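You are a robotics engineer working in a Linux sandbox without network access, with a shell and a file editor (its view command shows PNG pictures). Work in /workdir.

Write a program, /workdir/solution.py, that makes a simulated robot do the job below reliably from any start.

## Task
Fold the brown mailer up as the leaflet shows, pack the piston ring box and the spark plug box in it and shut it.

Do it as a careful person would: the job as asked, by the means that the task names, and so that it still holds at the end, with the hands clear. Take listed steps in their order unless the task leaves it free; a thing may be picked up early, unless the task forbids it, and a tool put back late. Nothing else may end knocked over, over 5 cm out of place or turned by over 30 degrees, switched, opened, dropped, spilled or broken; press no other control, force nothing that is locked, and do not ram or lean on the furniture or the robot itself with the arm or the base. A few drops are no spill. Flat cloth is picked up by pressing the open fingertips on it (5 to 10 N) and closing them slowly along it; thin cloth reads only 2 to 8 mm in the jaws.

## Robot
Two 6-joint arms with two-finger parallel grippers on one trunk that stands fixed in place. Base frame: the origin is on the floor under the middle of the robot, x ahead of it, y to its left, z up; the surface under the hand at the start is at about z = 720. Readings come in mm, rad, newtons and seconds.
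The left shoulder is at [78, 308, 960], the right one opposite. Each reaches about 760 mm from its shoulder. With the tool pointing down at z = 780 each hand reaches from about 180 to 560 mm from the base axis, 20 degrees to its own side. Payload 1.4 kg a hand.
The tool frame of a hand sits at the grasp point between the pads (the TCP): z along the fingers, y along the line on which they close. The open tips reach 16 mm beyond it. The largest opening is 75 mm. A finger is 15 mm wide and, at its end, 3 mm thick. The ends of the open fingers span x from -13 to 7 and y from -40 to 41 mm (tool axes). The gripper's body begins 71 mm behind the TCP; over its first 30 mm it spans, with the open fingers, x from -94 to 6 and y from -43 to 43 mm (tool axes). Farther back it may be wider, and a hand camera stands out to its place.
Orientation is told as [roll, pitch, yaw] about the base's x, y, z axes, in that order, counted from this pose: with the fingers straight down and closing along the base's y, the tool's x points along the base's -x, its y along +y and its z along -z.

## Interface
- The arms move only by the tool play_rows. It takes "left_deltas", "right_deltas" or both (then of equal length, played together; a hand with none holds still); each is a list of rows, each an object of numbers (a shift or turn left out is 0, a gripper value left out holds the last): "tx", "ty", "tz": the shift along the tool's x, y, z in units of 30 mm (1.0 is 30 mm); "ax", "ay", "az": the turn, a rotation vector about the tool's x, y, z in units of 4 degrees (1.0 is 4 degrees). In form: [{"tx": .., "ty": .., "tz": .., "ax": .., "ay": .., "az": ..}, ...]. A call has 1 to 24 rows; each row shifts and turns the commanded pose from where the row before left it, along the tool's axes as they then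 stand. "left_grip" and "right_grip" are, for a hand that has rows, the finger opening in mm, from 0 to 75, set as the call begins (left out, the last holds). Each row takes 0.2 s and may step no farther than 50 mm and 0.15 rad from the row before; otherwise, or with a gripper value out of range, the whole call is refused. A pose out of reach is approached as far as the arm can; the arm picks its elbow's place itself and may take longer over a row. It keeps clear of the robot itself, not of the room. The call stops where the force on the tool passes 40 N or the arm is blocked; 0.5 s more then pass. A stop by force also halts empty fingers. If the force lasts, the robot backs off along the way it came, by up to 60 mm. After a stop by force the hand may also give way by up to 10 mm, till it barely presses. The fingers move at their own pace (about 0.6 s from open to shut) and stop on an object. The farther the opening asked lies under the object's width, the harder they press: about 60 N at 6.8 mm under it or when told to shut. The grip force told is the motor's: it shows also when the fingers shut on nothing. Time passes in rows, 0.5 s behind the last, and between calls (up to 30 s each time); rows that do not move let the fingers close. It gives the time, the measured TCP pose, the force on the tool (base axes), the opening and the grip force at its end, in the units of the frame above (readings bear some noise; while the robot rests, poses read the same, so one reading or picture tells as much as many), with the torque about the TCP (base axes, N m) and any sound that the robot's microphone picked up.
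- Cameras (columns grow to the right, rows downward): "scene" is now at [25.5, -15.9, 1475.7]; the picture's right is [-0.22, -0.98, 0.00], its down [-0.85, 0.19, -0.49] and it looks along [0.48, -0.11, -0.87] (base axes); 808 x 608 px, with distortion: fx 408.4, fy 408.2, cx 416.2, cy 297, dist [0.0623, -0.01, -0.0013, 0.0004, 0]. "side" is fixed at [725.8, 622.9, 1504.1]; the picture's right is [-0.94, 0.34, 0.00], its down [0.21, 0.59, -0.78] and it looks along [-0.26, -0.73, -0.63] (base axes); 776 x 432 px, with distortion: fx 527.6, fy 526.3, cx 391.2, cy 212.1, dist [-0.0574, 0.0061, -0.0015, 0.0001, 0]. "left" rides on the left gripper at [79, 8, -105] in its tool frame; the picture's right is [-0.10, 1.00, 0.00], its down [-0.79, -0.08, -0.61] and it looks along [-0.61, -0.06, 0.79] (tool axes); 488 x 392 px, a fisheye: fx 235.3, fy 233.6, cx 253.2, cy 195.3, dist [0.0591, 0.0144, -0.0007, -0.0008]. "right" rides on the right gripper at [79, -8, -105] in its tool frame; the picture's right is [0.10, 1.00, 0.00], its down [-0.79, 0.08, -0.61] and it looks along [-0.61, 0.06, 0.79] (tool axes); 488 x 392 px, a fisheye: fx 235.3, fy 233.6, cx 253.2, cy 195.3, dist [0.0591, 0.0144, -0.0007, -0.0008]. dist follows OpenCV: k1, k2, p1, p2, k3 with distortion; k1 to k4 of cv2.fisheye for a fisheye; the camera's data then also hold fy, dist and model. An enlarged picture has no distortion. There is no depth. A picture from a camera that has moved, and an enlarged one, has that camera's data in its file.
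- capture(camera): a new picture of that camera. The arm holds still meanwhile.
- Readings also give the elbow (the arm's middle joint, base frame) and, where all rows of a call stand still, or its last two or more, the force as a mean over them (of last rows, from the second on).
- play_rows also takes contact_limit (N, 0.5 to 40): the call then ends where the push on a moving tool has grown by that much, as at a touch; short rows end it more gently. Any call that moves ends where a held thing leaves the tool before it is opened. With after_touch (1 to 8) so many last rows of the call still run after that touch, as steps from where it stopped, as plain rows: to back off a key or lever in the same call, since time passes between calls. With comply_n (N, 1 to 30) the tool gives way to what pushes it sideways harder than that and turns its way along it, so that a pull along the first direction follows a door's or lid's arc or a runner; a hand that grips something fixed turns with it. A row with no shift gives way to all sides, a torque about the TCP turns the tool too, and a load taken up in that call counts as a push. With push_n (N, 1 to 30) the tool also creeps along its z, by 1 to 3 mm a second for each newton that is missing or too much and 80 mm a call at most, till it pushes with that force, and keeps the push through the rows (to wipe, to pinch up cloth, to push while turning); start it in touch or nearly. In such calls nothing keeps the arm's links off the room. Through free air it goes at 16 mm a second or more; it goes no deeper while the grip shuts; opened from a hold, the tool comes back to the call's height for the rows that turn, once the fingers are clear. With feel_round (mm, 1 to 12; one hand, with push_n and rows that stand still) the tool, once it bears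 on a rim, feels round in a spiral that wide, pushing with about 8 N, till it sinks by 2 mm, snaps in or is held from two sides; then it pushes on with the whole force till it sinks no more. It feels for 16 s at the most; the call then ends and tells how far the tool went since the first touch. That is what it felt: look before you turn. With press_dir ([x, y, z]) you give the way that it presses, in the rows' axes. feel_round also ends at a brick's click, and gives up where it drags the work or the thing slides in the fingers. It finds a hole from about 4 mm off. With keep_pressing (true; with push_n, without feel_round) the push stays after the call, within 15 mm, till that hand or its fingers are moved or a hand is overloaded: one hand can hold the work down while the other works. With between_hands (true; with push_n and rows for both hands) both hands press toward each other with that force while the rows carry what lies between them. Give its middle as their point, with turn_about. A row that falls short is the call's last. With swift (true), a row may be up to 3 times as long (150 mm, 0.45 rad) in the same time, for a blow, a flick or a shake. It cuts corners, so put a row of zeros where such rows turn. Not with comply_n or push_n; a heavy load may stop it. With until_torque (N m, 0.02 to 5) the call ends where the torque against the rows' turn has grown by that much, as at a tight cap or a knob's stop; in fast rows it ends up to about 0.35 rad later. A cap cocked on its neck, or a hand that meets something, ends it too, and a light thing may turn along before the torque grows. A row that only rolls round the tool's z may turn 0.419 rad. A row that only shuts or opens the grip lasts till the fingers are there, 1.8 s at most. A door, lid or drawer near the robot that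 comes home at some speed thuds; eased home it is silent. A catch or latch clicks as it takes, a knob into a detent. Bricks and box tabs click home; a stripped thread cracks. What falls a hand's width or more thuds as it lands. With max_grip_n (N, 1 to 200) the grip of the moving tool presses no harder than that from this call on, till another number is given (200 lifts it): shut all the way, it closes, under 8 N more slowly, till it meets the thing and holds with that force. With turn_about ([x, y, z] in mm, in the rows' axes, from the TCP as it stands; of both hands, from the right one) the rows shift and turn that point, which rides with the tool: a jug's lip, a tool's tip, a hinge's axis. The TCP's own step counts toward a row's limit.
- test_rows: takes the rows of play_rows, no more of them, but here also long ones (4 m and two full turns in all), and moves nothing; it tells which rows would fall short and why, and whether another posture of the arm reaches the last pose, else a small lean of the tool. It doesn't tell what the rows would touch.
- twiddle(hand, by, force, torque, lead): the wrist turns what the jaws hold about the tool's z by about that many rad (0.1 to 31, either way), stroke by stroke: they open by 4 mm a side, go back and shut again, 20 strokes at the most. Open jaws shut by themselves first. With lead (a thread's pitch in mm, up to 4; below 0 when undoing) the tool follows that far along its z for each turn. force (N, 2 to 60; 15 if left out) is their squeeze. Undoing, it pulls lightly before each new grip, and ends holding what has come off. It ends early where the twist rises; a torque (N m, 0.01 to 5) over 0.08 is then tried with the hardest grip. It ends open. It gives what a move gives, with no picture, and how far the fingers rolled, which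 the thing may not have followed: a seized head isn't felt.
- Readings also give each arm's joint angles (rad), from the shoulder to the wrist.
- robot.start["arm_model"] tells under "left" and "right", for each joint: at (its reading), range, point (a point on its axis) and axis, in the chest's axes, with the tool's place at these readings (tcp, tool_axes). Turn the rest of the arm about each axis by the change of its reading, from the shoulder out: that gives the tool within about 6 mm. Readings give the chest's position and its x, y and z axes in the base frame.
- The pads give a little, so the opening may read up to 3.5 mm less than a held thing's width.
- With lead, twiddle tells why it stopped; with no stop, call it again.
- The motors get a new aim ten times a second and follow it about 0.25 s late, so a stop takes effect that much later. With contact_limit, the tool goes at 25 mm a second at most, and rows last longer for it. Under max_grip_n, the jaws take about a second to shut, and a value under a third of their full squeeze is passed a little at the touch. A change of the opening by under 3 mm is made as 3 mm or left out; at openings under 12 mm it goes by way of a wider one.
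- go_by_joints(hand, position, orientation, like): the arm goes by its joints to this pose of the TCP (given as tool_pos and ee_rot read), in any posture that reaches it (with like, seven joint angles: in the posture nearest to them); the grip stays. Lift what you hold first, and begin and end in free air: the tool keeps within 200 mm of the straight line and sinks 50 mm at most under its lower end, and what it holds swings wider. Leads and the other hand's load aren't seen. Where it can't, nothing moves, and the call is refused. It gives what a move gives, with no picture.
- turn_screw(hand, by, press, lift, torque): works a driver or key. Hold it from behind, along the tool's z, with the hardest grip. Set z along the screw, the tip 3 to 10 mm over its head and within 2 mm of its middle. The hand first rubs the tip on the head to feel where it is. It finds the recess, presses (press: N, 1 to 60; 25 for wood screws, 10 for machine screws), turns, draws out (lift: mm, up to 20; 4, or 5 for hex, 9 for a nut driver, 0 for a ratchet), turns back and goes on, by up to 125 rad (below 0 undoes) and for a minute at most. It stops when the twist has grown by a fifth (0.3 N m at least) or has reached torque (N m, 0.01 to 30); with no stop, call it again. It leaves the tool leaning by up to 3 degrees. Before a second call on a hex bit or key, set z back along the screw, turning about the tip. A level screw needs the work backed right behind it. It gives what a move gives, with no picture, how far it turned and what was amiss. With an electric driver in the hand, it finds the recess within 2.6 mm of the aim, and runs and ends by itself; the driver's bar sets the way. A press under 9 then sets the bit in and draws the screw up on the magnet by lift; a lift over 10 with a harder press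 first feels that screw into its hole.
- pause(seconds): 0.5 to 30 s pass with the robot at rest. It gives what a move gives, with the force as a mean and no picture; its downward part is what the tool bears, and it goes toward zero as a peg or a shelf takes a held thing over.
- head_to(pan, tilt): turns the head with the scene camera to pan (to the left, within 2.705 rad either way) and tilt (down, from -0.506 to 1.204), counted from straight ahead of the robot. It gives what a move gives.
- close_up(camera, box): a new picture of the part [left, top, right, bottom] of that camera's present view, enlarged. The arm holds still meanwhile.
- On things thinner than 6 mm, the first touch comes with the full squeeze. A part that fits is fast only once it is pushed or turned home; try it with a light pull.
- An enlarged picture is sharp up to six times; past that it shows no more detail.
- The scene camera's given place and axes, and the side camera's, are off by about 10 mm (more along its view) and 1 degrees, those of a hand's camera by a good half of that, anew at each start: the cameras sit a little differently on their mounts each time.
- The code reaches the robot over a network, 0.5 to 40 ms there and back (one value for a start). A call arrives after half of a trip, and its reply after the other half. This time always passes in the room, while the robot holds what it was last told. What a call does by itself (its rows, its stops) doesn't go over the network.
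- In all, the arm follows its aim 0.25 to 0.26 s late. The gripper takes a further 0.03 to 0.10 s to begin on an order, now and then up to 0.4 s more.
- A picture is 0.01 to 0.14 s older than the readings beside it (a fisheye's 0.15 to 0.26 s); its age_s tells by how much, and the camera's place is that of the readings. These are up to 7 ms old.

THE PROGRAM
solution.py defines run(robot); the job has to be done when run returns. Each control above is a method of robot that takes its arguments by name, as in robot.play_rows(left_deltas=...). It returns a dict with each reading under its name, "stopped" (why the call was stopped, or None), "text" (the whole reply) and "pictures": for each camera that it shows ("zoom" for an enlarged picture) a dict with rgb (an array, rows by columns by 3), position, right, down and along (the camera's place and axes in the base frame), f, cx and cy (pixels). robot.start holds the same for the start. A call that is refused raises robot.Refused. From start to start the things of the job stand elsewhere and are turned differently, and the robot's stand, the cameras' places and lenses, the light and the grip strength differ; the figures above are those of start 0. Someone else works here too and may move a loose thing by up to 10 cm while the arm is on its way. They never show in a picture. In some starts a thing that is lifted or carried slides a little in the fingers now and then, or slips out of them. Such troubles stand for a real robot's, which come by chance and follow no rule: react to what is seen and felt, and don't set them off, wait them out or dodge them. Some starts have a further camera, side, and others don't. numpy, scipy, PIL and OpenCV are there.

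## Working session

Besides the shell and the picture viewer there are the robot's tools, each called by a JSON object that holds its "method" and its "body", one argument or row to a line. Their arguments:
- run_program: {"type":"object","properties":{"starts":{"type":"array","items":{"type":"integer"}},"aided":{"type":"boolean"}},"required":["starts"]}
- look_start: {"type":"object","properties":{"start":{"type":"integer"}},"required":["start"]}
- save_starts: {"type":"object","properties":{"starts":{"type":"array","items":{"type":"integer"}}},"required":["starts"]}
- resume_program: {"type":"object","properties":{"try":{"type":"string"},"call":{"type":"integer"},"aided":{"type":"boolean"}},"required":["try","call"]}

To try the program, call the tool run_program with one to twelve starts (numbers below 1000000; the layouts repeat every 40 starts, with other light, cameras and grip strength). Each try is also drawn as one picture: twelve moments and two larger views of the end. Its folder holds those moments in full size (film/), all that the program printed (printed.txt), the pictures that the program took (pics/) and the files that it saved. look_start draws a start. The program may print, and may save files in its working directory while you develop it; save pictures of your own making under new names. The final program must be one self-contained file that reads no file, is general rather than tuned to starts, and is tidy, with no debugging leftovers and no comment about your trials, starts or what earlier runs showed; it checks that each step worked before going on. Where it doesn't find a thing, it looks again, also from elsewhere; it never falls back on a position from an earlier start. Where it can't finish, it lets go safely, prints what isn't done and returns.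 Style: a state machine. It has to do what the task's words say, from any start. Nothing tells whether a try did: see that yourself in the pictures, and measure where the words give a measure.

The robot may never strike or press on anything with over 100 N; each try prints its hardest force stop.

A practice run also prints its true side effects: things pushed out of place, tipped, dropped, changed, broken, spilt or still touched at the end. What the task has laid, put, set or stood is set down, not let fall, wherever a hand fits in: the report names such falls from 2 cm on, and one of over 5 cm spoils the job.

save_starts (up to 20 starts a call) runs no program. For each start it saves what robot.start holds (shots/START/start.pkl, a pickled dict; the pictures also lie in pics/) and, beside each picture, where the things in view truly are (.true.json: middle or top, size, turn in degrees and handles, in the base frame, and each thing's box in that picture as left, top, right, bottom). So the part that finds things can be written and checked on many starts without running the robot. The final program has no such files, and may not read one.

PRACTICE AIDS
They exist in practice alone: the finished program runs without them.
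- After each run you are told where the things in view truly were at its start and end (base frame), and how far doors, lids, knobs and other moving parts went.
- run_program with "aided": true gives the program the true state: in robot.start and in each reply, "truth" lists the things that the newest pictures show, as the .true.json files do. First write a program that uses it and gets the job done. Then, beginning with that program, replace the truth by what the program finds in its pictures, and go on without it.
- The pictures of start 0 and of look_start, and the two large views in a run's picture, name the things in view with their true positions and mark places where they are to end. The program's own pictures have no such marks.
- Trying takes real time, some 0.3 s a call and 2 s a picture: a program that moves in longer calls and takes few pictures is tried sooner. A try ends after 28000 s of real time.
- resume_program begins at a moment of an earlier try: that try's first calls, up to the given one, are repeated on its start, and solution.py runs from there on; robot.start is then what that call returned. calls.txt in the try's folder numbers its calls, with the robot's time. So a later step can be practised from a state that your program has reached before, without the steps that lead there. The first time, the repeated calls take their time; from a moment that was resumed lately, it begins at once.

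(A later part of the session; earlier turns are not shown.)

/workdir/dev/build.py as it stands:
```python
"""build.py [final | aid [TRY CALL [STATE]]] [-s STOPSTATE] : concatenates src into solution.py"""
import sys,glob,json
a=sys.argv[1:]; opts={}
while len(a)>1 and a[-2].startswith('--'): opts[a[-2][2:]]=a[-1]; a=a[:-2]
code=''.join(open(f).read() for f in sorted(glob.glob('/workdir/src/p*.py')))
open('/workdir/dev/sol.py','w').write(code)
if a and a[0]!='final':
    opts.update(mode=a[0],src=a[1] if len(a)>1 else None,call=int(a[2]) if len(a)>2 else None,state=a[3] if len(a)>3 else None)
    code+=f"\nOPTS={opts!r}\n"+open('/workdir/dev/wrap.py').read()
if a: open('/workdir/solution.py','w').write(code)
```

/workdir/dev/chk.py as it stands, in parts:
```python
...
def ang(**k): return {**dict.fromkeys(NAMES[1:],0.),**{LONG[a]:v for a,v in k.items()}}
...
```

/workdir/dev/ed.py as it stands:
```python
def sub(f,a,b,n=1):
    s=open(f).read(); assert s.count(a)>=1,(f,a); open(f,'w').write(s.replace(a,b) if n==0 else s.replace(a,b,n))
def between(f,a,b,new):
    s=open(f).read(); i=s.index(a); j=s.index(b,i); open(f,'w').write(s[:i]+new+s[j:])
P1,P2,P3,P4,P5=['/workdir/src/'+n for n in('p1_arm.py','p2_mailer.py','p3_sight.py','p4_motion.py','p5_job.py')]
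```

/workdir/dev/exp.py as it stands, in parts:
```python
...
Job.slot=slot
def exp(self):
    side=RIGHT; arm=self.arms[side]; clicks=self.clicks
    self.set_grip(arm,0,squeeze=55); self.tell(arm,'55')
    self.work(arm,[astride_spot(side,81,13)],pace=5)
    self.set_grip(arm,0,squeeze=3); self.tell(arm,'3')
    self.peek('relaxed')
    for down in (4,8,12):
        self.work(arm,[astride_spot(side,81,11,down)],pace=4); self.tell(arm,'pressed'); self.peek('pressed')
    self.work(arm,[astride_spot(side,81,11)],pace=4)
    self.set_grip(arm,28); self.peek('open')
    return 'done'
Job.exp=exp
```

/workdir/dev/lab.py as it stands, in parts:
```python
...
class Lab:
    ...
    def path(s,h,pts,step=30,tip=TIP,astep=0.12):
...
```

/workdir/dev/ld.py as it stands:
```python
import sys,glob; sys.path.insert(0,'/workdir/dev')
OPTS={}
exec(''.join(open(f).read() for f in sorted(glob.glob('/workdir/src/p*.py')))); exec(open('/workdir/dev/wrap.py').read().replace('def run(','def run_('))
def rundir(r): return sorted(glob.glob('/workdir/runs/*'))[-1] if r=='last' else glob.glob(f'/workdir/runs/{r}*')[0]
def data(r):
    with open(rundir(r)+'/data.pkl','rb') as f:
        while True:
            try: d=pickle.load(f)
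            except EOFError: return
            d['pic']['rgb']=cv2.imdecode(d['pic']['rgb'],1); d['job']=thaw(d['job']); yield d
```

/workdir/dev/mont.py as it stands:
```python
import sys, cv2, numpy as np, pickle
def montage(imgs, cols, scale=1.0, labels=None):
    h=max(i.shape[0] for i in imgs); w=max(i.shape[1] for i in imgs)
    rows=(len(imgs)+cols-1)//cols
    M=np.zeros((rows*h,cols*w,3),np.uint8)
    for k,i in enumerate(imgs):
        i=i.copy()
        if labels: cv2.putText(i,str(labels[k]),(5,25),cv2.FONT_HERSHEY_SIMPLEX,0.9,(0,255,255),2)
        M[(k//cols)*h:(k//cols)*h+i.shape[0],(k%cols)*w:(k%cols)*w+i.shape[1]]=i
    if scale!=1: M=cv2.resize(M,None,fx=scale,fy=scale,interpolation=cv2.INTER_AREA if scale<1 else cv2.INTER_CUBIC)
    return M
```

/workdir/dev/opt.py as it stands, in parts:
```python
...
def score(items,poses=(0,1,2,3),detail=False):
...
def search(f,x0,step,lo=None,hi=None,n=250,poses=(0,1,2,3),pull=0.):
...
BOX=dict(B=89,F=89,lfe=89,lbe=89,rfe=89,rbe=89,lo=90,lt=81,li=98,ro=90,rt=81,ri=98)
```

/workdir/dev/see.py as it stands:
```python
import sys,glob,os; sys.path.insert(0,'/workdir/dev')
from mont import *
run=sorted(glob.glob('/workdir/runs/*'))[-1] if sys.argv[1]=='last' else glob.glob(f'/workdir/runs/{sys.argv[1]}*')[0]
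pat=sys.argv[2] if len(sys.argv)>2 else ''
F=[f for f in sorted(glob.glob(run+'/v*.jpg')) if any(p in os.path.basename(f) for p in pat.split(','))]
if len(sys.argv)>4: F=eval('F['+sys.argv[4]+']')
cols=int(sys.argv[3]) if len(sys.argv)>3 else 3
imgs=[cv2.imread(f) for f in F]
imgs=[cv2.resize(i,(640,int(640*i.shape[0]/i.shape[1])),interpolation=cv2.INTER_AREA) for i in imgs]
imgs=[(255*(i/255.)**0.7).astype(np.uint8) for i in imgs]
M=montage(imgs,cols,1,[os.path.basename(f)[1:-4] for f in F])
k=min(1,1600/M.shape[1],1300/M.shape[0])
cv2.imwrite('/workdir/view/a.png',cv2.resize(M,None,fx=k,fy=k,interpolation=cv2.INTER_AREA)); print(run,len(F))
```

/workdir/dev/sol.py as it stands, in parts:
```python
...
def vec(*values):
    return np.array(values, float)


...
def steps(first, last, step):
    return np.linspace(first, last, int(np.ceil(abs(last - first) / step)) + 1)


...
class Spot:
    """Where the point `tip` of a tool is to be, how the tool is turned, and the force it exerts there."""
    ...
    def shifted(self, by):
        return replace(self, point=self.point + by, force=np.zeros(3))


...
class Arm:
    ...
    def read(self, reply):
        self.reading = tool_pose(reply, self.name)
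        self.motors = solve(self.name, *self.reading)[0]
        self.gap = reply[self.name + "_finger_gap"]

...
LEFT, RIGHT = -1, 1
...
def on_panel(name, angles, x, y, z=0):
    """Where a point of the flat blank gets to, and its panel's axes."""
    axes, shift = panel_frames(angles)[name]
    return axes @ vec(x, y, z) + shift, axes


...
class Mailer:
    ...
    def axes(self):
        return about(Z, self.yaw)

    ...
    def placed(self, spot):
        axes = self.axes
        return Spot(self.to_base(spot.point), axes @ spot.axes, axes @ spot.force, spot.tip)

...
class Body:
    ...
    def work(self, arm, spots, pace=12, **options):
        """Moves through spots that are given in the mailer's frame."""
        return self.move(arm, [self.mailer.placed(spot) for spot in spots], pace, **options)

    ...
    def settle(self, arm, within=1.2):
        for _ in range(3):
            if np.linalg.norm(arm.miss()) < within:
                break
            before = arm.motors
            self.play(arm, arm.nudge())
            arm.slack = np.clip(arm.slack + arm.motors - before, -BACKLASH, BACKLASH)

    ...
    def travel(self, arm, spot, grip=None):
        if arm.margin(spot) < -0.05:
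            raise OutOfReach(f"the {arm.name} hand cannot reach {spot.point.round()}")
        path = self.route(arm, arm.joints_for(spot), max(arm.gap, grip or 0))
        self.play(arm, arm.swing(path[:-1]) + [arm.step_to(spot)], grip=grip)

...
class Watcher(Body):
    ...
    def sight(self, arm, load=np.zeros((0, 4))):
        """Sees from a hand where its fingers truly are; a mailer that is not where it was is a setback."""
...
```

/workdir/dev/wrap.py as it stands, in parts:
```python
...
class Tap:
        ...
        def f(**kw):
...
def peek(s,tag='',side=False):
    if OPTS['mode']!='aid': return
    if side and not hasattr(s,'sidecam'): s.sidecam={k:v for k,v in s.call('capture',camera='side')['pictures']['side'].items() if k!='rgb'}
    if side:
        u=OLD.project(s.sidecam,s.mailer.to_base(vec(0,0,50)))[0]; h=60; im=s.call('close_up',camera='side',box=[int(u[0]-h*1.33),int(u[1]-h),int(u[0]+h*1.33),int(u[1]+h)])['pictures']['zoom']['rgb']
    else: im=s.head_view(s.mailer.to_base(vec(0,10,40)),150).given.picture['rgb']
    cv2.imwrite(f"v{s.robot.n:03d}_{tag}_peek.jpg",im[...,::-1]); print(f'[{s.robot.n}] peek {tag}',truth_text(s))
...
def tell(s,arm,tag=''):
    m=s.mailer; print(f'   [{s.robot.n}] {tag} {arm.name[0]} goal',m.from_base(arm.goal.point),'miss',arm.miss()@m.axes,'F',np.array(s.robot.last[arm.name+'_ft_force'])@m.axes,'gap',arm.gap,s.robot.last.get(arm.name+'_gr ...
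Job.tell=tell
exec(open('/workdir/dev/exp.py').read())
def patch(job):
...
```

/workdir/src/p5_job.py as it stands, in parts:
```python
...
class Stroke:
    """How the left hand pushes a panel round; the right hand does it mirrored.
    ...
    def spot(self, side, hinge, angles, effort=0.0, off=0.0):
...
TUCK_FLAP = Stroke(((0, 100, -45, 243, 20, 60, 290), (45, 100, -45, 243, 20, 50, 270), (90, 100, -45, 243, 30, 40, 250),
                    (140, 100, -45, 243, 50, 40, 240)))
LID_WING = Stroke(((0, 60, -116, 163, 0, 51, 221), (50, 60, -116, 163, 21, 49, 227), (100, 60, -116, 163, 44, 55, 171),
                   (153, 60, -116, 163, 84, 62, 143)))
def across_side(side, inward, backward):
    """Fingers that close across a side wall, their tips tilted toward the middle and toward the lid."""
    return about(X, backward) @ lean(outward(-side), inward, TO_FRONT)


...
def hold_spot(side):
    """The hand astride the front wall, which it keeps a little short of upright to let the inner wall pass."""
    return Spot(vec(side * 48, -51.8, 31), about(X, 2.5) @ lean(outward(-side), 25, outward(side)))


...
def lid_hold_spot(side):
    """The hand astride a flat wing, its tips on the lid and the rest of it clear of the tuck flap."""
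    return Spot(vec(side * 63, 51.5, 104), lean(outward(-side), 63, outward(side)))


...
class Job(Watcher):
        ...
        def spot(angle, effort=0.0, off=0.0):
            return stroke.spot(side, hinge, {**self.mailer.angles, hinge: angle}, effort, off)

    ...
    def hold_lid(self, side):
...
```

```bash
cd /workdir; python3 dev/see.py 067 404,413,423,426 2; tail -25 runs/067_start5/log.txt | cut -c1-170; cat dev/chk.py
```

```text
/workdir/runs/067_start5 4
[393] r n22 goal [138.7  51.5 142.6] ff [0. 0. 0.] miss [-1.1  1.8  1.3] rot [-0.2  0.4  0.3] F [ 1.2 -0.2  0.5] g 39.5 0.1 | lead [ 0.4  0.8  0.6 -0.6 -0.4 -0.8] lack [-
[394] sight r 0.69 corr [-1.  -1.2  1.9]
[395] r n8 goal [ 63.   51.5 104. ] ff [0. 0. 0.] miss [-1.3  2.8  0.2] rot [ 0.3 -0.1  0.1] F [ 0.9 -1.1  1.1] g 39.5 0.2 | lead [ 0.4  0.8 -0.6 -0.6  0.4  0.8] lack [ 0
[396] r n1 goal [ 63.   51.5 104. ] ff [0. 0. 0.] miss [ 0.1 -1.   0.3] rot [-0.9 -0.  -0.4] F [ 0.8 -3.3  0.9] g 39.5 0.0 | lead [ 0.4  1.2 -1.4  0.5  0.6 -0.7] lack [ 0
[397] r n6 goal [ 63.   51.5 104. ] ff [0. 0. 0.] miss [ 0.5 -1.1 -0.4] rot [-0.1 -0.1  0.1] F [ 0.9 -0.9  0.8] g 2.4 42.1 | lead [ 0.4  1.2 -1.4  0.5  0.6 -0.7] lack [ 0
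[398] r n2 goal [ 62.5  52.6 104.4] ff [ 0.  0. -5.] miss [ 0.  -0.8 -0.5] rot [-0.7  0.2 -0.2] F [0.4 0.2 4.6] g 2.4 42.4 | lead [ 0.4  0.8 -0.6 -0.6  0.4  0.8] lack [-0
[399] l n16 goal [-73.4  68.4 211.6] ff [0. 0. 0.] miss [ 1.9  0.3 -0.1] rot [ 0.  -0.3 -0.2] F [ 0.8 -0.6  1.2] g 0.0 35.6 | lead [-0.4  0.8  0.6 -0.6 -0.4  0.8] lack [ 
[400] sight l 0.87 corr [-0.6 -1.2  0.9]
[401] l n3 goal [-45.   78.7 193.9] ff [0. 0. 0.] miss [1.2 0.5 0.9] rot [ 0.3 -0.   0.1] F [-0.3  0.1  0.3] g 0.0 35.8 | lead [ 0.4  0.8 -0.6 -0.6  0.4  0.8] lack [ 0.2 
[402] l n24 goal [-45.   26.9 132.9] ff [-0.   2.1 -1.8] miss [  2.  -25.4 -24.2] rot [-5.   3.  -1.7] F [0.1 1.8 4.8] g 0.0 35.6 | lead [ 0.4  0.8  0.6 -0.6  0.4 -0.8] l
[403] l n1 goal [-45.   26.9 132.9] ff [-0.   2.1 -1.8] miss [  2.2 -27.2 -22.3] rot [-6.2  1.1 -1.6] F [-2.1  0.2  6. ] g 0.0 36.0 | lead [ 0.4  0.8  0.6 -0.6  0.4 -0.8]
[406] l n12 goal [-64.8   6.8 202.2] ff [0. 0. 0.] miss [ 1.1 -2.5 -1.7] rot [-0.3  0.2 -0.1] F [ 0.9  0.8 -0.8] g 0.0 35.8 | lead [-0.4 -0.8 -0.6  0.6 -0.4 -0.8] lack [ 
[408] l n11 goal [-71.7  43.1 219. ] ff [0. 0. 0.] miss [ 1.3 -0.5  0.3] rot [-0.  -0.5 -0.1] F [ 0.7 -0.3  1.4] g 0.0 35.2 | lead [-0.4  0.8  0.6 -0.6 -0.4  0.8] lack [ 
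[409] sight l 0.84 corr [ 0.4  0.6 -0.5]
[410] l n3 goal [-45.   52.8 198.6] ff [0. 0. 0.] miss [1.5 1.8 2.3] rot [ 0.4 -0.2 -0. ] F [-0.9 -1.4  0.5] g 0.0 35.4 | lead [ 0.4  0.8 -0.2 -0.6  0.4  0.8] lack [ 0.1 
[411] l n1 goal [-45.   52.8 198.6] ff [0. 0. 0.] miss [ 1.2 -1.1  0.6] rot [ 0. -0.  0.] F [ 1.1 -1.3 -1.4] g 0.0 35.3 | lead [ 0.5  0.8 -0.6 -0.9  0.4  1.1] lack [ 0.2 
[412] l n21 goal [-45.   25.7 133. ] ff [-0.   2.7 -2.4] miss [  1.2 -32.2 -26.6] rot [-7.5  1.4 -1.8] F [-1.5  0.3  5.8] g 0.0 35.6 | lead [ 0.4  0.8  0.6 -0.6  0.4 -0.8
[415] l n12 goal [-64.8   5.7 202.3] ff [0. 0. 0.] miss [ 2.  -1.3  2.7] rot [ 0.2 -0.2 -0.2] F [1.  1.4 0.2] g 0.0 35.0 | lead [-0.4 -0.8 -0.6  0.6 -0.4 -0.8] lack [ 0.3
[417] l n14 goal [-143.2   68.2  135.9] ff [0. 0. 0.] miss [ 2.  -0.3  0.7] rot [ 0.1 -0.1  0.1] F [ 0.4 -0.1  0.2] g 0.0 35.2 | lead [-0.4  0.8  0.6 -0.6 -0.4 -0.8] lack
[418] sight l 0.72 corr [ 0.1  0.5 -1.5]
[419] l n3 goal [-116.    68.2  113.9] ff [0. 0. 0.] miss [ 2.6 -0.5  0.3] rot [-0.2  0.  -0. ] F [-1.2  1.9  1. ] g 0.0 35.7 | lead [ 0.4  0.8  0.6 -0.6 -0.2  0.8] lack 
[420] l n1 goal [-116.    68.2  113.9] ff [0. 0. 0.] miss [0.5 1.7 1.9] rot [0.5 0.  0. ] F [ 0.9 -1.3 -0.8] g 0.0 35.3 | lead [ 0.7  0.8  0.6 -0.6 -0.2  1.3] lack [ 0.1 
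[421] l n24 goal [-38.8  30.5 114.8] ff [ 0.7  1.3 -0.1] miss [39.8 21.9 -3.8] rot [34.7 54.6 -2.5] F [-2.1  0.5  1.6] g 0.0 35.0 | lead [ 0.4  0.8 -0.6  0.6  0.4 -0.8] l
[422] l n11 goal [-38.8  30.5 114.8] ff [ 0.7  1.3 -0.1] miss [ 1.4 -0.3 -0.8] rot [0.1 0.2 0.1] F [-1.2 -2.1  1.4] g 0.0 35.7 | lead [ 0.4  0.8 -0.6  0.6  0.4 -0.8] lack
[425] l n23 goal [-114.8   -6.3  136.6] ff [0. 0. 0.] miss [ 1.1 -1.6 -0.7] rot [-0.4 -0.1 -0.1] F [ 0.8  1.3 -1.6] g 0.0 35.9 | lead [-0.4 -0.8  0.6  0.6 -0.4 -0.8] lack
from ld import *
POSES=[Mailer(vec(385,29,720),-110),Mailer(vec(388,-60,720),-110),Mailer(vec(400,0,720),-90),Mailer(vec(450,0,720),-90),Mailer(vec(400,-50,720),-125)]
def ang(**k): return {**dict.fromkeys(NAMES[1:],0.),**{LONG[a]:v for a,v in k.items()}}
POSES=[Mailer(vec(400,20,720),-90),Mailer(vec(400,-80,720),-90),Mailer(vec(400,45,720),-90),Mailer(vec(440,0,720),-90)]
def balls_in(side,spot,gap,m):
    "true and commanded balls, margin"
    name='left' if side<0 else 'right'; s=m.placed(spot); q,mg=solve(name,s.tcp,s.axes); P,A=links(name,q)[2:]
    load=np.cross(A,(s.point-P)/1000)@s.force; qc=q+load*(FLEX+1/GAINS); mg=min(mg,(qc-LOW).min(),(HIGH-qc).min())
    lim=np.r_[qc-LOW,HIGH-qc]; return arm_balls(name,q,gap),arm_balls(name,qc,gap),mg,(lim.argmin()%6+1 if lim.min()<=mg+1e-9 else 'r')
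def chk(tag,side,spot,gap,angles=None,other=None,poses=None):
    out=[]; poses=poses or POSES
    for m in poses:
        b,c,mg,j=balls_in(side,spot,gap,m); t=f"{mg:5.2f}({j}) t{gap_to_trunk(c):4.0f}"
        if other: ob,oc,*_=balls_in(-side,*other,m); t+=f" o{gap_between(b,ob):4.0f}{gap_between(c,oc):4.0f}"
        out.append(t)
    m=replace(poses[0],angles=angles or ang()); b=balls_in(side,spot,gap,m)[0]
    g=m.gaps_to(np.delete(b,[0,9],0)); near=' '.join(f"{OLD.SHORT.get(k,k)}:{v:.0f}" for k,v in sorted(g.items(),key=lambda kv:kv[1])[:3])
    print(f"{tag:14s}",' | '.join(out),'||',near,'z',f"{(b[18:,2]-b[18:,3]).min()-720:.0f}")
def best_pin(side,work,states,gap=75,xs=range(-60,61,15),ys=range(-30,31,15),bonus=lambda x,y:0,top=4,tilts=(20,35,48),cap=30,cams=range(150,391,15)):
    WB=[[np.vstack(x) for x in zip(*[balls_in(-side,s,g,m)[:2] for s,g in work])] for m in POSES]; res=[]
    for cam,tilt,d in product(cams,tilts,(0,-45,45,-90,90)):
        if d and gap>10: continue
        ax=lean(cam+180+d,tilt,cam)
        for x,y in product(xs,ys):
            sp=Spot(vec(x,y,3),ax,-20*Z)
            b=balls_in(side,sp,gap,POSES[0])[0]; pg=min([99]+[v for a in states for k,v in replace(POSES[0],angles=a).gaps_to(b).items() if panel_frames(a)[k][0][2,2]<.99])
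            if pg<3: continue
            og=99; mg=9
            for m,w in zip(POSES,WB):
                b,c,g,_=balls_in(side,sp,gap,m); og=min(og,gap_between(b,w[0]),gap_between(c,w[1]),gap_to_trunk(c)); mg=min(mg,g)
            res.append((min(pg*2.5,og,mg*100,cap)+bonus(x,y)-tilt/100,(x,y),'cam',cam,'tilt',tilt,'d',d,'panel',round(pg),'arm',round(og),'reach',round(mg,2)))
    for r in sorted(res,reverse=True)[:top]: print('   ',round(r[0],1),*r[1:])
def part(i): return 'tip' if i<18 and i%9<4 else 'fing' if i<18 else 'body' if i<27 else 'motor' if i<31 else 'stalk' if i<35 else 'cam' if i==35 else ('j5','j5','wrist','knuckle')[i-36] if i<40 else 'fore'
def why(tag,side,spot,gap,work,angles,m=None):
    m=m or POSES[0]; b,c,mg,j=balls_in(side,spot,gap,m); out=[]
    for s,g in work:
        for mine,o,t in zip((b,c),balls_in(-side,s,g,m),'tc'):
            G=np.linalg.norm(mine[:,None,:3]-o[None,:,:3],axis=2)-mine[:,None,3]-o[None,:,3]; i,k=np.unravel_index(G.argmin(),G.shape); out.append((round(G.min()),t,part(i),part(k),len(out)//2))
    M=replace(m,angles=angles); P=sorted((round(v),OLD.SHORT[k],part(i)) for i in range(len(b)) for k,v in M.gaps_to(b[i:i+1]).items() if panel_frames(angles)[k][0][2,2]<.99)
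    print(tag,f'{mg:.2f}',min(out),P[:3],'z',round((b[18:,2]-b[18:,3]).min()-720))
def search_pin(side,work,states,gap,x0,lo,hi,bonus=lambda x:0,force=16,n=500):
    WB=[[np.vstack(x) for x in zip(*[balls_in(-side,s,g,m)[:2] for s,g in work])] for m in POSES]; rng=np.random.default_rng(0)
    up=[[k for k,f in panel_frames(a).items() if f[0][2,2]<.99] for a in states]
    def f(x):
        sp=Spot(vec(x[0],x[1],3),lean(x[2],x[3],x[4]),-force*Z); b=balls_in(side,sp,gap,POSES[0])[0]; pg=99; og=99; mg=9
        for a,u in zip(states,up):
            g=replace(POSES[0],angles=a).gaps_to(b); pg=min([pg]+[g[k]+5*(k in('lid','tuck flap') or 'wing' in k) for k in u])
        for m,w in zip(POSES,WB):
            b,c,g,_=balls_in(side,sp,gap,m); og=min(og,gap_between(b,w[0]),gap_between(c,w[1]),gap_to_trunk(c)); mg=min(mg,g)
        return min(pg*3,og,mg*100,40)+bonus(x),round(pg),round(og),round(mg,2)
    x=vec(*x0); best=f(x)
    for i in range(n):
        y=np.clip(x+rng.normal(size=5)*[6,4,15,5,15]*rng.choice([.3,1,2]),lo,hi); r=f(y)
        if r[0]>best[0]: x,best=y,r
    print('  x,y,toward,tilt,cam',x.round(),best)
```

View /workdir/view/a.png

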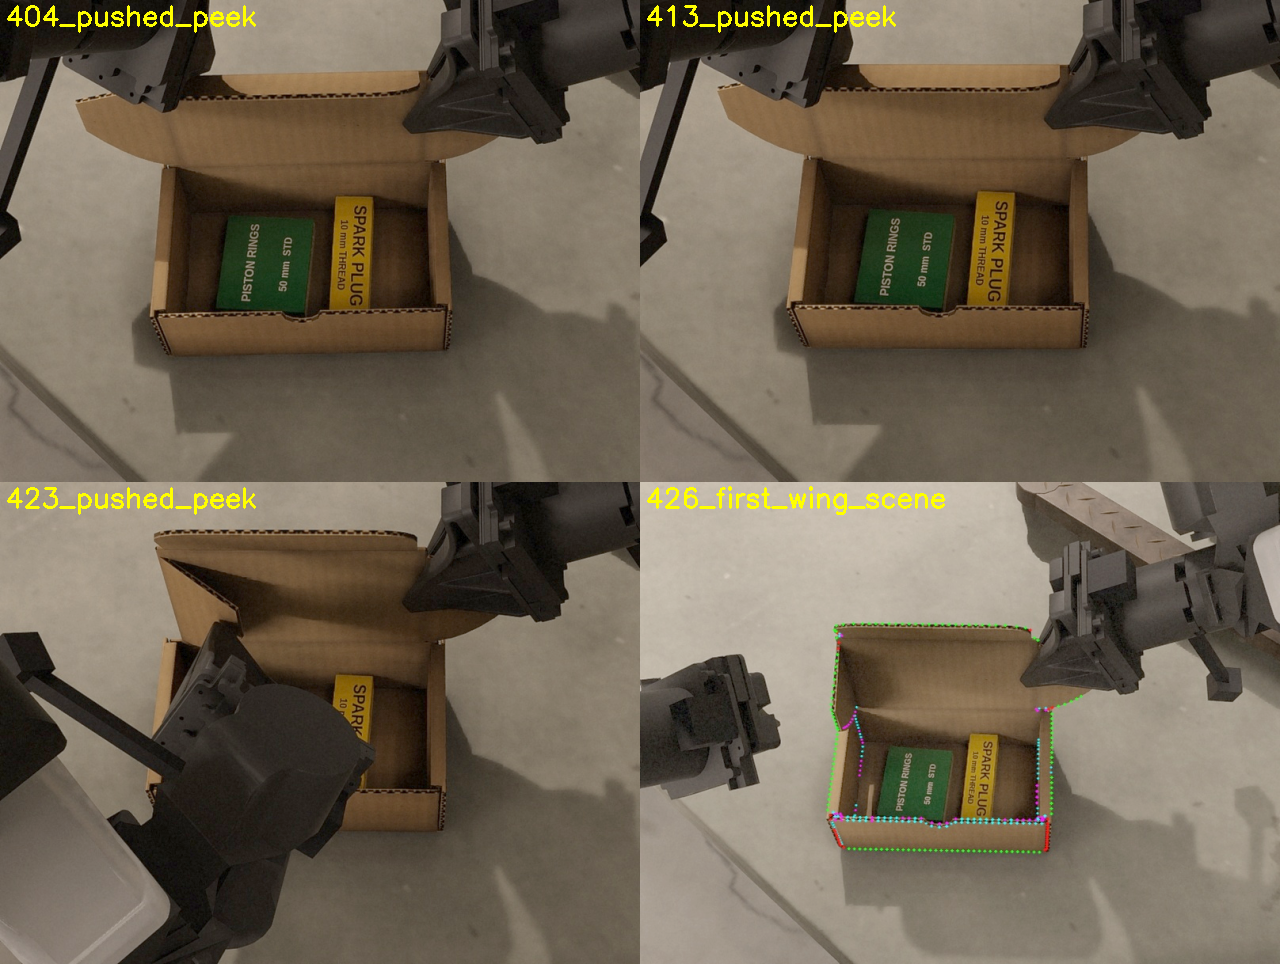

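```bash
cd /workdir; tail -22 runs/067_start5/printed.txt | cut -c1-220; cat > /tmp/a.py <<'E'
import sys; sys.path.insert(0,'/workdir/dev')
from opt import *
for lid in (-9,0):
  A=ang(**BOX,lid=lid)
  for a in (0,20,40,50,60,70,80,90,110,140):
    A['tuck flap']=a
    s=TUCK_FLAP.spot(LEFT,'tuck flap',A,1)
    print(lid,a,s.point,s.force,on_panel('tuck flap',A,-45,243)[0])
E
OMP_NUM_THREADS=1 python3 /tmp/a.py; cat dev/dry.py
```

```text
[369] LOOK 0.80 box 397,29,0 -95 t0 | pisto [-23.5   5.   11. ] -1 | B=89 lfe=89 lbe=89 lo=90 lt=81 li=98
[369] sight l 0.00 corr [0. 0. 0.]
parcel from hand 0.8091563090231283 [-9.8  4.5  0. ] 0.0
   [372] gripped l goal [-276.3  197.6    7.7] miss [0.2 0.8 2.6] F [ 0.2 -1.5  2.2] gap 23.4 11.9
in hand 0.8719040706811577 [1.3 7.7 0. ] -2.333333333333332
   [381] inside l goal [34.   0.6 16.5] miss [2.5 1.5 1.4] F [-0.8 -1.4  1.2] gap 23.4 11.1
   [385] down l goal [34.   2.6 10.5] miss [ 1.   0.6 -2.7] F [-1.2 -0.6  5.2] gap 23.4 12.1
[389] peek packed box 398,29,0 -95 t0 | pisto [-25.4   3.8  11. ] -5 | spark [28.6  5.5 13. ] -3 | F=89 B=89
[391] LOOK 0.80 box 398,29,0 -95 t0 | pisto [-25.4   3.8  11. ] -5 | spark [28.6  5.5 13. ] -3 | F=89 lfe=89 lbe=89 lo=90 lt=81 li=98
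== [391] tuck_flap
   [398] hold r goal [ 62.5  52.6 104.4] miss [ 0.  -0.8 -0.5] F [0.4 0.2 4.6] gap 2.4 42.4
   [403] pushed l goal [-45.   26.9 132.9] miss [  2.2 -27.2 -22.3] F [-2.1  0.2  6. ] gap 0.0 36.0
[404] peek pushed box 397,28,0 -92 t0 | pisto [-26.1   3.1  11. ] -5 | spark [27.8  5.  13. ] -3 | B=90 tf=46 lbe=89 lt=81 rfe=89 rbe=89 ro=90 rt=81 ri=98 rw=4
[407] LOOK 0.77 box 394,31,0 -93 t0 | pisto [-25.2   2.7  11. ] -4 | spark [28.8  5.5 13. ] -3 | F=89 B=91 tf=25 lt=81 rfe=89 rbe=89[82] ro=90 rt=81 ri=98 rw=3
   [412] pushed l goal [-45.   25.7 133. ] miss [  1.2 -32.2 -26.6] F [-1.5  0.3  5.8] gap 0.0 35.6
[413] peek pushed box 395,31,1 -94 t0 | pisto [-26.2   2.2  11. ] -4 | spark [27.7  5.9 13. ] -3 | B=90 tf=48 lbe=89 lt=81 rfe=89 rbe=89 ro=90 rt=81 ri=98
[416] LOOK 0.77 box 391,31,1 -93 t0 | pisto [-27.2   2.6  11. ] -4 | spark [27.8  5.5 13. ] -3 | F=90 B=91 tf=27 lt=81 rfe=89 rbe=89[82] ro=90 rt=81 ri=98 rw=3
== [416] first_wing
   [422] pushed l goal [-38.8  30.5 114.8] miss [ 1.4 -0.3 -0.8] F [-1.2 -2.1  1.4] gap 0.0 35.7
[423] peek pushed box 393,32,1 -94 t0 | pisto [-26.2   2.2  11. ] -4 | spark [27.7  5.9 13. ] -3 | tf=27 lw=150
[426] LOOK 0.74 box 394,33,1 -95 t0 | pisto [-26.3   2.7  11. ] -4 | spark [28.6  5.5 13. ] -3 | B=90 tf=27 lo=90 lt=81 lw=89 rfe=89 rbe=89[82] ro=90 rt=81 ri=98
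== [426] second_wing
-9 0 [-45.   91.1 191.9] [ 0.5 -2.8  0.2] [-45.   74.7 191.9]
-9 20 [-45.   74.4 194. ] [ 0.2 -2.7 -0.6] [-45.   62.2 191.9]
-9 40 [-45.   57.2 191.5] [ 0.  -2.4 -1.4] [-45.   50.5 187.6]
-9 50 [-45.   51.2 188.9] [ 0.  -2.1 -1.8] [-45.   45.4 184. ]
-9 60 [-45.   45.7 185.2] [ 0.  -1.8 -2.1] [-45.   40.9 179.5]
-9 70 [-45.   40.9 180.5] [ 0.  -1.4 -2.4] [-45.   37.3 174.4]
-9 80 [-45.   36.9 174.9] [ 0.  -1.  -2.6] [-45.   34.7 168.7]
-9 90 [-45.   34.1 168.5] [ 0.  -0.5 -2.7] [-45.   33.  162.7]
-9 110 [-45.   32.2 154.9] [ 0.   0.5 -2.7] [-45.   33.  150.2]
-9 140 [-45.   39.2 135.3] [ 0.   1.8 -2.1] [-45.   40.9 133.3]
0 0 [-45.   69.2 193.9] [ 0.4 -2.8 -0.2] [-45.   53.9 193.9]
0 20 [-45.   51.6 195.4] [ 0.1 -2.6 -1. ] [-45.   41.5 191.9]
0 40 [-45.   36.6 190.7] [ 0.  -2.2 -1.7] [-45.   30.6 185.9]
0 50 [-45.   31.  187.1] [ 0.  -1.8 -2.1] [-45.   26.1 181.5]
0 60 [-45.   26.  182.5] [ 0.  -1.4 -2.4] [-45.   22.4 176.4]
0 70 [-45.  22. 177.] [ 0.  -1.  -2.6] [-45.   19.6 170.8]
0 80 [-45.   19.1 170.7] [ 0.  -0.5 -2.7] [-45.   17.9 164.7]
0 90 [-45.   17.3 163.9] [ 0.  -0.  -2.8] [-45.   17.2 158.5]
0 110 [-45.   17.9 150. ] [ 0.   0.9 -2.6] [-45.   19.2 146.2]
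0 140 [-45.   27.3 132.8] [ 0.   2.1 -1.8] [-45.   29.6 130.7]
"""dry.py : runs the resumed dev build against a perfect robot that sees nothing new; prints reach and clearance per call"""
import sys; sys.path.insert(0,'/workdir/dev')
src=open('/workdir/solution.py').read(); exec(src.replace('def run(','def run_('))
job=thaw(pickle.load(open(glob.glob(f"/workdir/runs/{OPTS['src']}*")[0]+'/state.pkl','rb'))[OPTS['call']])
patch(job)
if OPTS['state']: job.state=OPTS['state']
V='-v' in sys.argv
class Fake:
    n=OPTS['call']; last={h+'_ft_force':[0,0,0] for h in('left','right')}; gaps={a.name:a.gap for a in job.arms.values()}; pose={a.name:a.sent for a in job.arms.values()}
    def reply(s):
        r={'stopped':None,'text':''}
        for a in job.arms.values():
            q=a.wanted-a.bending(a.wanted,a.load); p,R=links(a.name,q)[:2]
            r.update({a.name+'_tool_pos':p,a.name+'_ee_rot':Rotation.from_matrix(R@POINTING_DOWN).as_euler('xyz'),a.name+'_finger_gap':s.gaps[a.name],a.name+'_ft_force':[0,0,0],a.name+'_grip_force':0})
        return r
    def play_rows(s,**kw):
        s.n+=1; job.clicks+=1
        for a in job.arms.values():
            if a.name+'_grip' in kw: s.gaps[a.name]=kw[a.name+'_grip']
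            if a.name+'_deltas' not in kw: continue
            p,R=s.pose[a.name]; mg=tr=og=999; o=job.other(a); ob=arm_balls(o.name,solve(o.name,*s.pose[o.name])[0],s.gaps[o.name])
            for d in kw[a.name+'_deltas']:
                g=lambda k:d.get(k,0); p=p+R@vec(g('tx'),g('ty'),g('tz'))*30; R=R@turn(np.radians(vec(g('ax'),g('ay'),g('az'))*4))
                q,m=solve(a.name,p,R); b=arm_balls(a.name,q,s.gaps[a.name]); mg=min(mg,m); tr=min(tr,gap_to_trunk(b)); og=min(og,gap_between(b,ob))
            s.pose[a.name]=p,R; b=arm_balls(a.name,a.wanted,s.gaps[a.name]); z=(b[18:,2]-b[18:,3]).min()-720
            if V or mg<.1 or tr<10 or og<15 or z<8: print(f"  [{s.n}] {a.name[0]} n{len(kw[a.name+'_deltas'])} reach {mg:.2f} trunk {tr:.0f} other {og:.0f} z {z:.0f}",job.mailer.from_base(a.goal.point))
        return s.reply()
    def __getattr__(s,k): return lambda **kw: s.reply()
job.robot=Fake()
for k in('look','peek','sight','look_at_parcels','look_at_parcel','tell','search_mailer','snap','slot'): setattr(type(job),k,lambda *a,**k:None)
class FV:
    def camera(s,*a): return None
Job.sight=lambda *a,**k:FV()
fit_parcel=lambda v,c,p,r:(p,1.)
if hasattr(Job,'crease'):
    c0,r0=Job.push,Job.raise_wall
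    def c1(s,side,hinge,stroke,aim,goal,e): c0(s,side,hinge,stroke,aim,goal,e); s.expect({hinge:goal})
    def r1(s,w): r0(s,w); s.expect({w:40})
    Job.push,Job.raise_wall=c1,r1
    sl=Job.slide
    def s1(s,p): sl(s,p); s.belief.state[PLACE]=*s.target.centre[:2],s.target.yaw; s.adopt()
    Job.slide=s1
t=time.time()
while job.state not in('done',OPTS.get('stop')): print('==',job.state); job.state=job.step()
print('dry ok',job.robot.n-OPTS['call'],'calls',round(time.time()-t,1),'s')
```

```bash
cd /workdir; ls shots/5/pics; python3 - <<'E'
import sys; sys.path.insert(0,'dev')
from ed import *
s=open('dev/exp.py').read(); i=s.index('def exp(self)')
open('dev/exp.py','w').write(s[:i]+'''def exp(self):
    self.hold_lid(RIGHT)
    side,hinge,stroke=LEFT,'tuck flap',TUCK_FLAP
    def spot(angle, effort=0.0, off=0.0):
        return stroke.spot(side, hinge, {**self.mailer.angles, hinge: angle}, effort, off)
    arm=self.arms[side]; first = spot(0, off=10)
    self.travel(arm, self.mailer.placed(first.shifted(-35 * first.axes[:, 2])), grip=0)
    self.sight(arm); self.work(arm, [first]); self.settle(arm, 2.5)
    for a in range(0,120,20):
        self.work(arm, [spot(angle, min(1, angle / 40)) for angle in steps(a, a+20, 6)], pace=14)
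        self.tell(arm,str(a+20)); self.peek(str(a+20))
    return 'done'
Job.exp=exp
''')
E
python3 dev/build.py aid 067_start5 391 exp; OMP_NUM_THREADS=1 python3 dev/dry.py
```

```text
000_left.json
000_left.png
000_left.true.json
000_right.json
000_right.png
000_right.true.json
000_scene.json
000_scene.png
000_scene.true.json
000_side.json
000_side.png
000_side.true.json
== exp
dry ok 13 calls 0.3 s
```

{"method": "resume_program", "body": {
  "try": "067_start5",
  "call": 391,
  "aided": true
}}

```text
start 5: the program ran to its end; ended at 799 s after 24 calls; force stops 0; side effects: spares mailer lid is still touched; spares mailer flap is still touched; spares mailer right dust is still touched; picture: runs/068_start5/film.png
truly, at the start (base frame, mm): brown mailer middle [341.0, -71.0, 721.0], turned -121.0 degrees; piston ring box middle [530.0, 145.0, 728.0], turned -90.0 degrees; brown mailer inside top [344.0, -73.0, 723.0], turned -121.0 degrees; spark plug box middle [362.0, 154.0, 730.0], turned 167.0 degrees; brown mailer right back ear middle [353.0, -201.0, 721.0], turned to 0.0 degrees (shut 90.0, open 0.0); brown mailer right lid wing middle [426.0, -236.0, 721.0], turned to 0.0 degrees (shut 90.0, open 0.0); brown mailer back wall middle [409.0, -113.0, 721.0], turned to -0.0 degrees (shut 90.0, open 0.0); brown mailer lid middle [476.0, -154.0, 721.0], turned to -0.0 degrees (shut 90.0, open 0.0); brown mailer right outer wall middle [280.0, -170.0, 721.0], turned to -0.0 degrees (shut 90.0, open 0.0); brown mailer right wall top middle [263.0, -198.0, 721.0], turned to -0.0 degrees (shut 90.0, open 0.0); brown mailer right inner wall middle [247.0, -225.0, 721.0], turned to -0.0 degrees (shut 90.0, open 0.0); brown mailer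 tuck flap middle [540.0, -193.0, 721.0], turned to -0.0 degrees (shut 90.0, open 0.0); lapping stick middle [350.0, -370.0, 729.0], turned -127.0 degrees; brown mailer left inner wall middle [435.0, 83.0, 721.0], turned to -0.0 degrees (shut 90.0, open 0.0); brown mailer left lid wing middle [526.0, -72.0, 721.0], turned to 0.0 degrees (shut 90.0, open 0.0); brown mailer left back ear middle [462.0, -23.0, 721.0], turned to 0.0 degrees (shut 90.0, open 0.0)
truly, at the end (base frame, mm): brown mailer middle [395.0, 27.0, 721.0], turned -92.0 degrees; piston ring box middle [399.0, 53.0, 731.0], turned -7.0 degrees; brown mailer inside top [399.0, 27.0, 723.0], turned -92.0 degrees; spark plug box middle [399.0, -1.0, 733.0], turned 175.0 degrees; brown mailer right lid wing middle [437.0, -70.0, 829.0], turned to 3.7 degrees (shut 90.0, open 0.0); brown mailer tuck flap middle [424.0, 26.0, 898.0], turned to 38.2 degrees (shut 90.0, open 0.0); brown mailer right wall top middle [391.0, -55.0, 781.0], turned to 81.3 degrees (shut 90.0, open 0.0); brown mailer lid middle [442.0, 25.0, 829.0], turned to 1.4 degrees (shut 90.0, open 0.0); brown mailer left lid wing middle [447.0, 121.0, 830.0], turned to -1.4 degrees (shut 90.0, open 0.0); brown mailer right back ear middle [419.0, -56.0, 749.0], turned to 89.4 degrees (shut 90.0, open 0.0); brown mailer right inner wall middle [391.0, -51.0, 753.0], turned to 97.9 degrees (shut 90.0, open 0.0); brown mailer right outer wall middle [391.0, -59.0, 751.0], turned to 89.6 degrees (shut 90.0, open 0.0); brown mailer back wall middle [445.0, 25.0, 751.0], turned to 90.7 degrees (shut 90.0, open 0.0); brown mailer right front ear middle [362.0, -54.0, 750.0], turned to 89.4 degrees (shut 90.0, open 0.0); brown mailer left wall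 top middle [398.0, 110.0, 781.0], turned to 80.9 degrees (shut 90.0, open 0.0); brown mailer left back ear middle [426.0, 109.0, 749.0], turned to 89.4 degrees (shut 90.0, open 0.0)
truly, parts that move: brown mailer right back ear turns from 90 (shut) to 0 (open) degrees: 0 at the start, 0 to 89.4 on the way, 89.4 at the end; brown mailer right lid wing turns from 90 (shut) to 0 (open) degrees: 0 at the start, -0.7 to 3.7 on the way, 3.7 at the end; brown mailer back wall turns from 90 (shut) to 0 (open) degrees: -0 at the start, -0 to 90.7 on the way, 90.7 at the end; brown mailer lid turns from 90 (shut) to 0 (open) degrees: -0 at the start, -0 to 1.6 on the way, 1.4 at the end; brown mailer right outer wall turns from 90 (shut) to 0 (open) degrees: -0 at the start, -0 to 89.6 on the way, 89.6 at the end; brown mailer right wall top turns from 90 (shut) to 0 (open) degrees: -0 at the start, -0 to 81.3 on the way, 81.3 at the end; brown mailer right inner wall turns from 90 (shut) to 0 (open) degrees: -0 at the start, -0 to 97.9 on the way, 97.9 at the end; brown mailer tuck flap turns from 90 (shut) to 0 (open) degrees: -0 at the start, -0 to 38.2 on the way, 38.2 at the end
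== [391] exp
   [400] hold r goal [ 62.2  51.2 106. ] miss [ 0.6 -1.6 -1.8] F [-0.8  2.5  4.5] gap 2.4 42.4
   [404] 20 l goal [-45.   50.7 195.4] miss [ 1.7 -2.4  3.5] F [-0.8  4.8 -0.6] gap 0.0 35.1
[405] peek 20 box 397,28,0 -94 t0 | pisto [-25.3   3.2  11. ] -4 | spark [28.7  5.  13. ] -3 | F=89 B=90 tf=9 lt=81 rfe=89 rbe=89 ro=90 rt=81 ri=98
   [406] 40 l goal [-45.   35.7 190.7] miss [ 2.1 -6.2 -0.3] F [1.1 6.3 0.8] gap 0.0 35.3
[407] peek 40 box 395,27,0 -92 t0 | pisto [-26.1   3.1  11. ] -5 | spark [27.8  5.  13. ] -3 | F=89 B=90 tf=15 lt=81 rfe=89 rbe=89 ro=90 rt=81 ri=98 rw=3
   [408] 60 l goal [-45.   25.1 182.6] miss [ 2.6 -9.2 -5.9] F [-1.3  2.7  3.7] gap 0.0 35.3
[409] peek 60 box 394,27,0 -92 t0 | pisto [-26.2   4.1  11. ] -5 | spark [27.8  6.  13. ] -3 | F=89 B=91 tf=22 lt=81 rfe=89 rbe=89 ro=90 rt=81 ri=98 rw=4
   [410] 80 l goal [-45.   18.1 170.8] miss [  2.3 -15.6 -13.2] F [-0.3  2.7  5.1] gap 0.0 35.0
[411] peek 80 box 394,27,0 -92 t0 | pisto [-26.2   4.1  11. ] -5 | spark [27.8  6.  13. ] -3 | F=89 B=91 tf=26 lt=81 rfe=89 rbe=89 ro=90 rt=81 ri=98 rw=4
   [412] 100 l goal [-45.  16. 157.] miss [  2.9 -22.  -14.8] F [-0.4  2.7  3.7] gap 0.0 36.1
[413] peek 100 box 395,27,0 -92 t0 | pisto [-26.1   3.1  11. ] -5 | spark [27.8  5.  13. ] -3 | F=89 B=91 tf=32 lt=81 rfe=89 rbe=89 ro=90 rt=81 ri=98 rw=4
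   [414] 120 l goal [-45.   19.1 143.4] miss [  3.3 -24.1 -19.2] F [-0.4  2.   4.9] gap 0.0 35.9
[415] peek 120 box 395,27,0 -92 t0 | pisto [-26.1   3.1  11. ] -5 | spark [27.8  5.  13. ] -3 | B=91 tf=38 lbe=89 lt=81 rfe=89 rbe=89 ro=90 rt=81 ri=98 rw=4
```

```bash
cd /workdir; python3 - <<'E'
import cv2,glob,sys
sys.path.insert(0,'dev')
from mont import *
F=sorted(glob.glob('runs/068_start5/v*peek.jpg'))
ims=[cv2.imread(f) for f in F]; print(ims[0].shape)
ims=[(255*(i[:300,50:760]/255.)**.6).astype('uint8') for i in ims]
cv2.imwrite('view/a.png',montage(ims,2,1,[f[-16:] for f in F]))
E
```

```text
(609, 808, 3)
```

View /workdir/view/a.png

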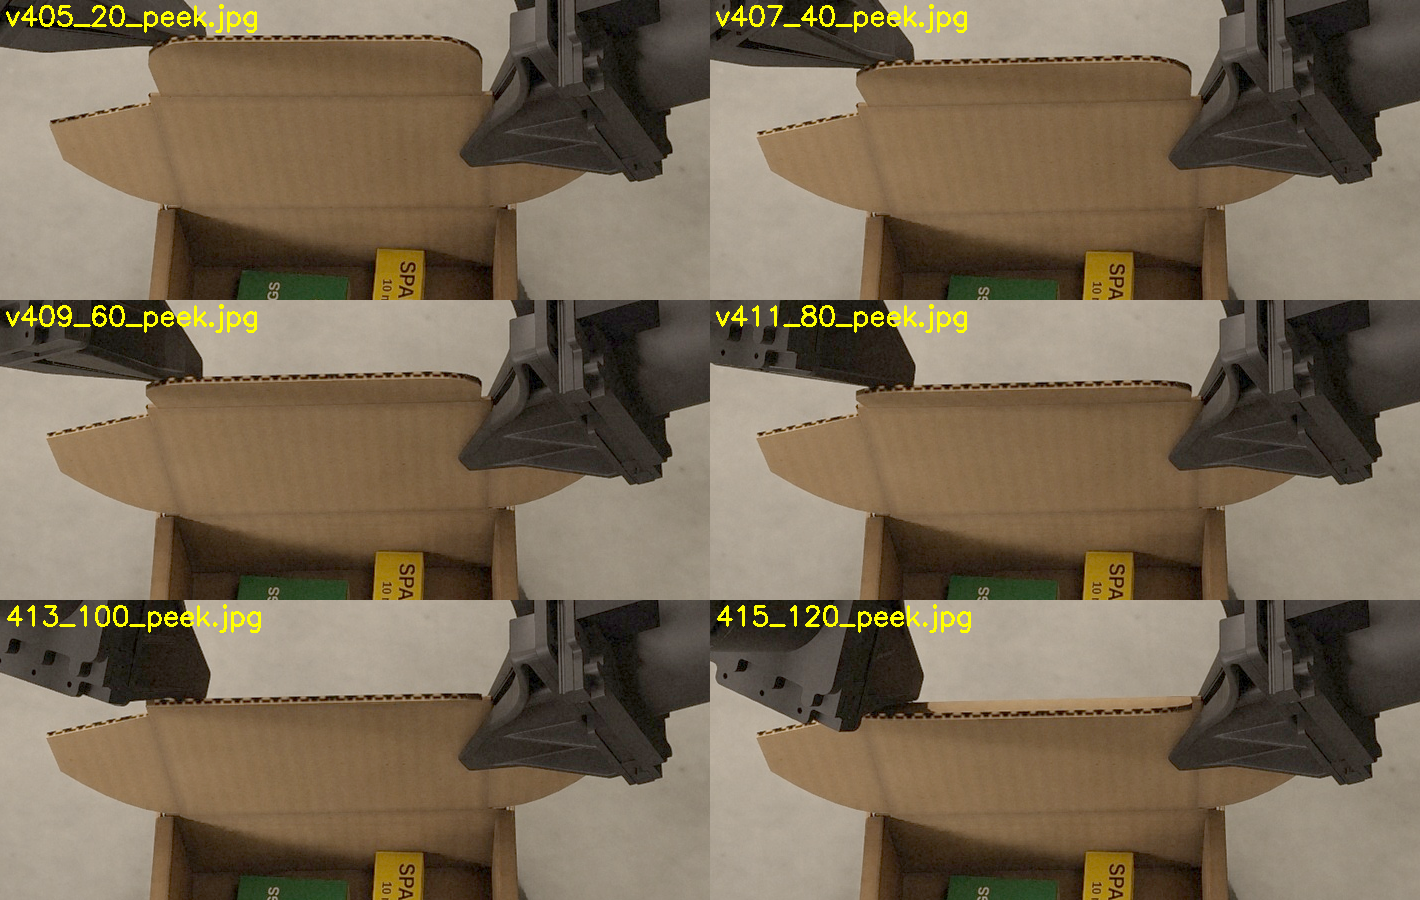

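```bash
cd /workdir
cat > /tmp/a.py <<'E'
import sys; sys.path.insert(0,'/workdir/dev')
from opt import *
keys=(0,45,90,140)
def f(x):
    st=Stroke(tuple((k,135,x[12],250,*x[3*i:3*i+3]) for i,k in enumerate(keys)))
    out=[]
    for a in (0,22,45,68,90,115,140):
        A=ang(**BOX,tf=a); s=st.spot(LEFT,'tuck flap',A,1)
        out.append((A,[(LEFT,s,0,{'tuck flap':0}),(RIGHT,lid_hold_spot(RIGHT),3,{'lid':0,'right lid wing':0,'tuck flap':0})]))
    return out
for x0 in ([0,45,270,0,42,270,20,30,250,50,25,240,-15],):
    print(score(f(vec(*x0)),detail=True))
    search(f,x0,[5,5,8]*4+[0],lo=[-20,0,150]*4+[-60],hi=[8,62,330,15,62,330,60,62,330,90,62,330,0],n=200,pull=.15)
# right wing with a hold
def g(hold,touch):
    out=[]
    for a in (0,30,60,90,120,153):
        A=ang(**BOX,tf=82,lw=89,rw=a); s=LID_WING.spot(RIGHT,'right lid wing',A,1)
        out.append((A,[(RIGHT,s,0,{'right lid wing':0}),(LEFT,hold,3,touch)]))
    return out
print('F',score(g(hold_spot(LEFT),{'front wall':0}),detail=True))
for inw,back in ((0,24),(0,35),(5,40)):
    print('side',score(g(Spot(vec(-81,-25,42),across_side(LEFT,inw,back)),{'left outer wall':0,'left inner wall':0,'left wall top':0,'left front ear':0,'left back ear':0}),detail=True))
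E
OMP_NUM_THREADS=1 python3 /tmp/a.py
```

```text
['10:#0 L p1 reachr 0.09', '49:#0 R p1 reach6 0.41', '51:#0 R p3 back', '53:#6 L p0 lid 18', '56:#6 p3 arms', '58:#0 R p3 reach5 0.48']
[4, 62, 267, 5, 45, 269, 22, 32, 249, 50, 30, 241, -15] ['45:#2 L p1 reachr 0.38', '49:#0 R p1 reach6 0.41', '51:#0 R p3 back', '58:#0 R p3 reach5 0.48', '58:#0 L p2 reach5 0.48', '58:#6 L p0 lid 19']
F ['-22:#5 p2 arms', '27:#0 L p0 li 9', '27:#0 L p0 lt 9', '29:#5 R p1 reach6 0.25', '32:#4 R p1 reachr 0.27', '32:#0 L p0 lw 11']
side ['-54:#0 L p0 tf -18', '-30:#0 L p0 lw -10', '-11:#5 p1 arms', '29:#5 R p1 reach6 0.25', '31:#0 L p0 F 10', '32:#4 R p1 reachr 0.27']
side ['-10:#5 p3 arms', '-7:#0 L p0 tf -2', '-2:#0 L p0 lw -1', '13:#0 L p0 F 4', '29:#5 R p1 reach6 0.25', '32:#4 R p1 reachr 0.27']
side ['-8:#5 p1 arms', '5:#0 L p0 F 2', '18:#0 L p0 lw 6', '29:#5 R p1 reach6 0.25', '32:#4 R p1 reachr 0.27', '34:#0 L p0 tf 11']
```

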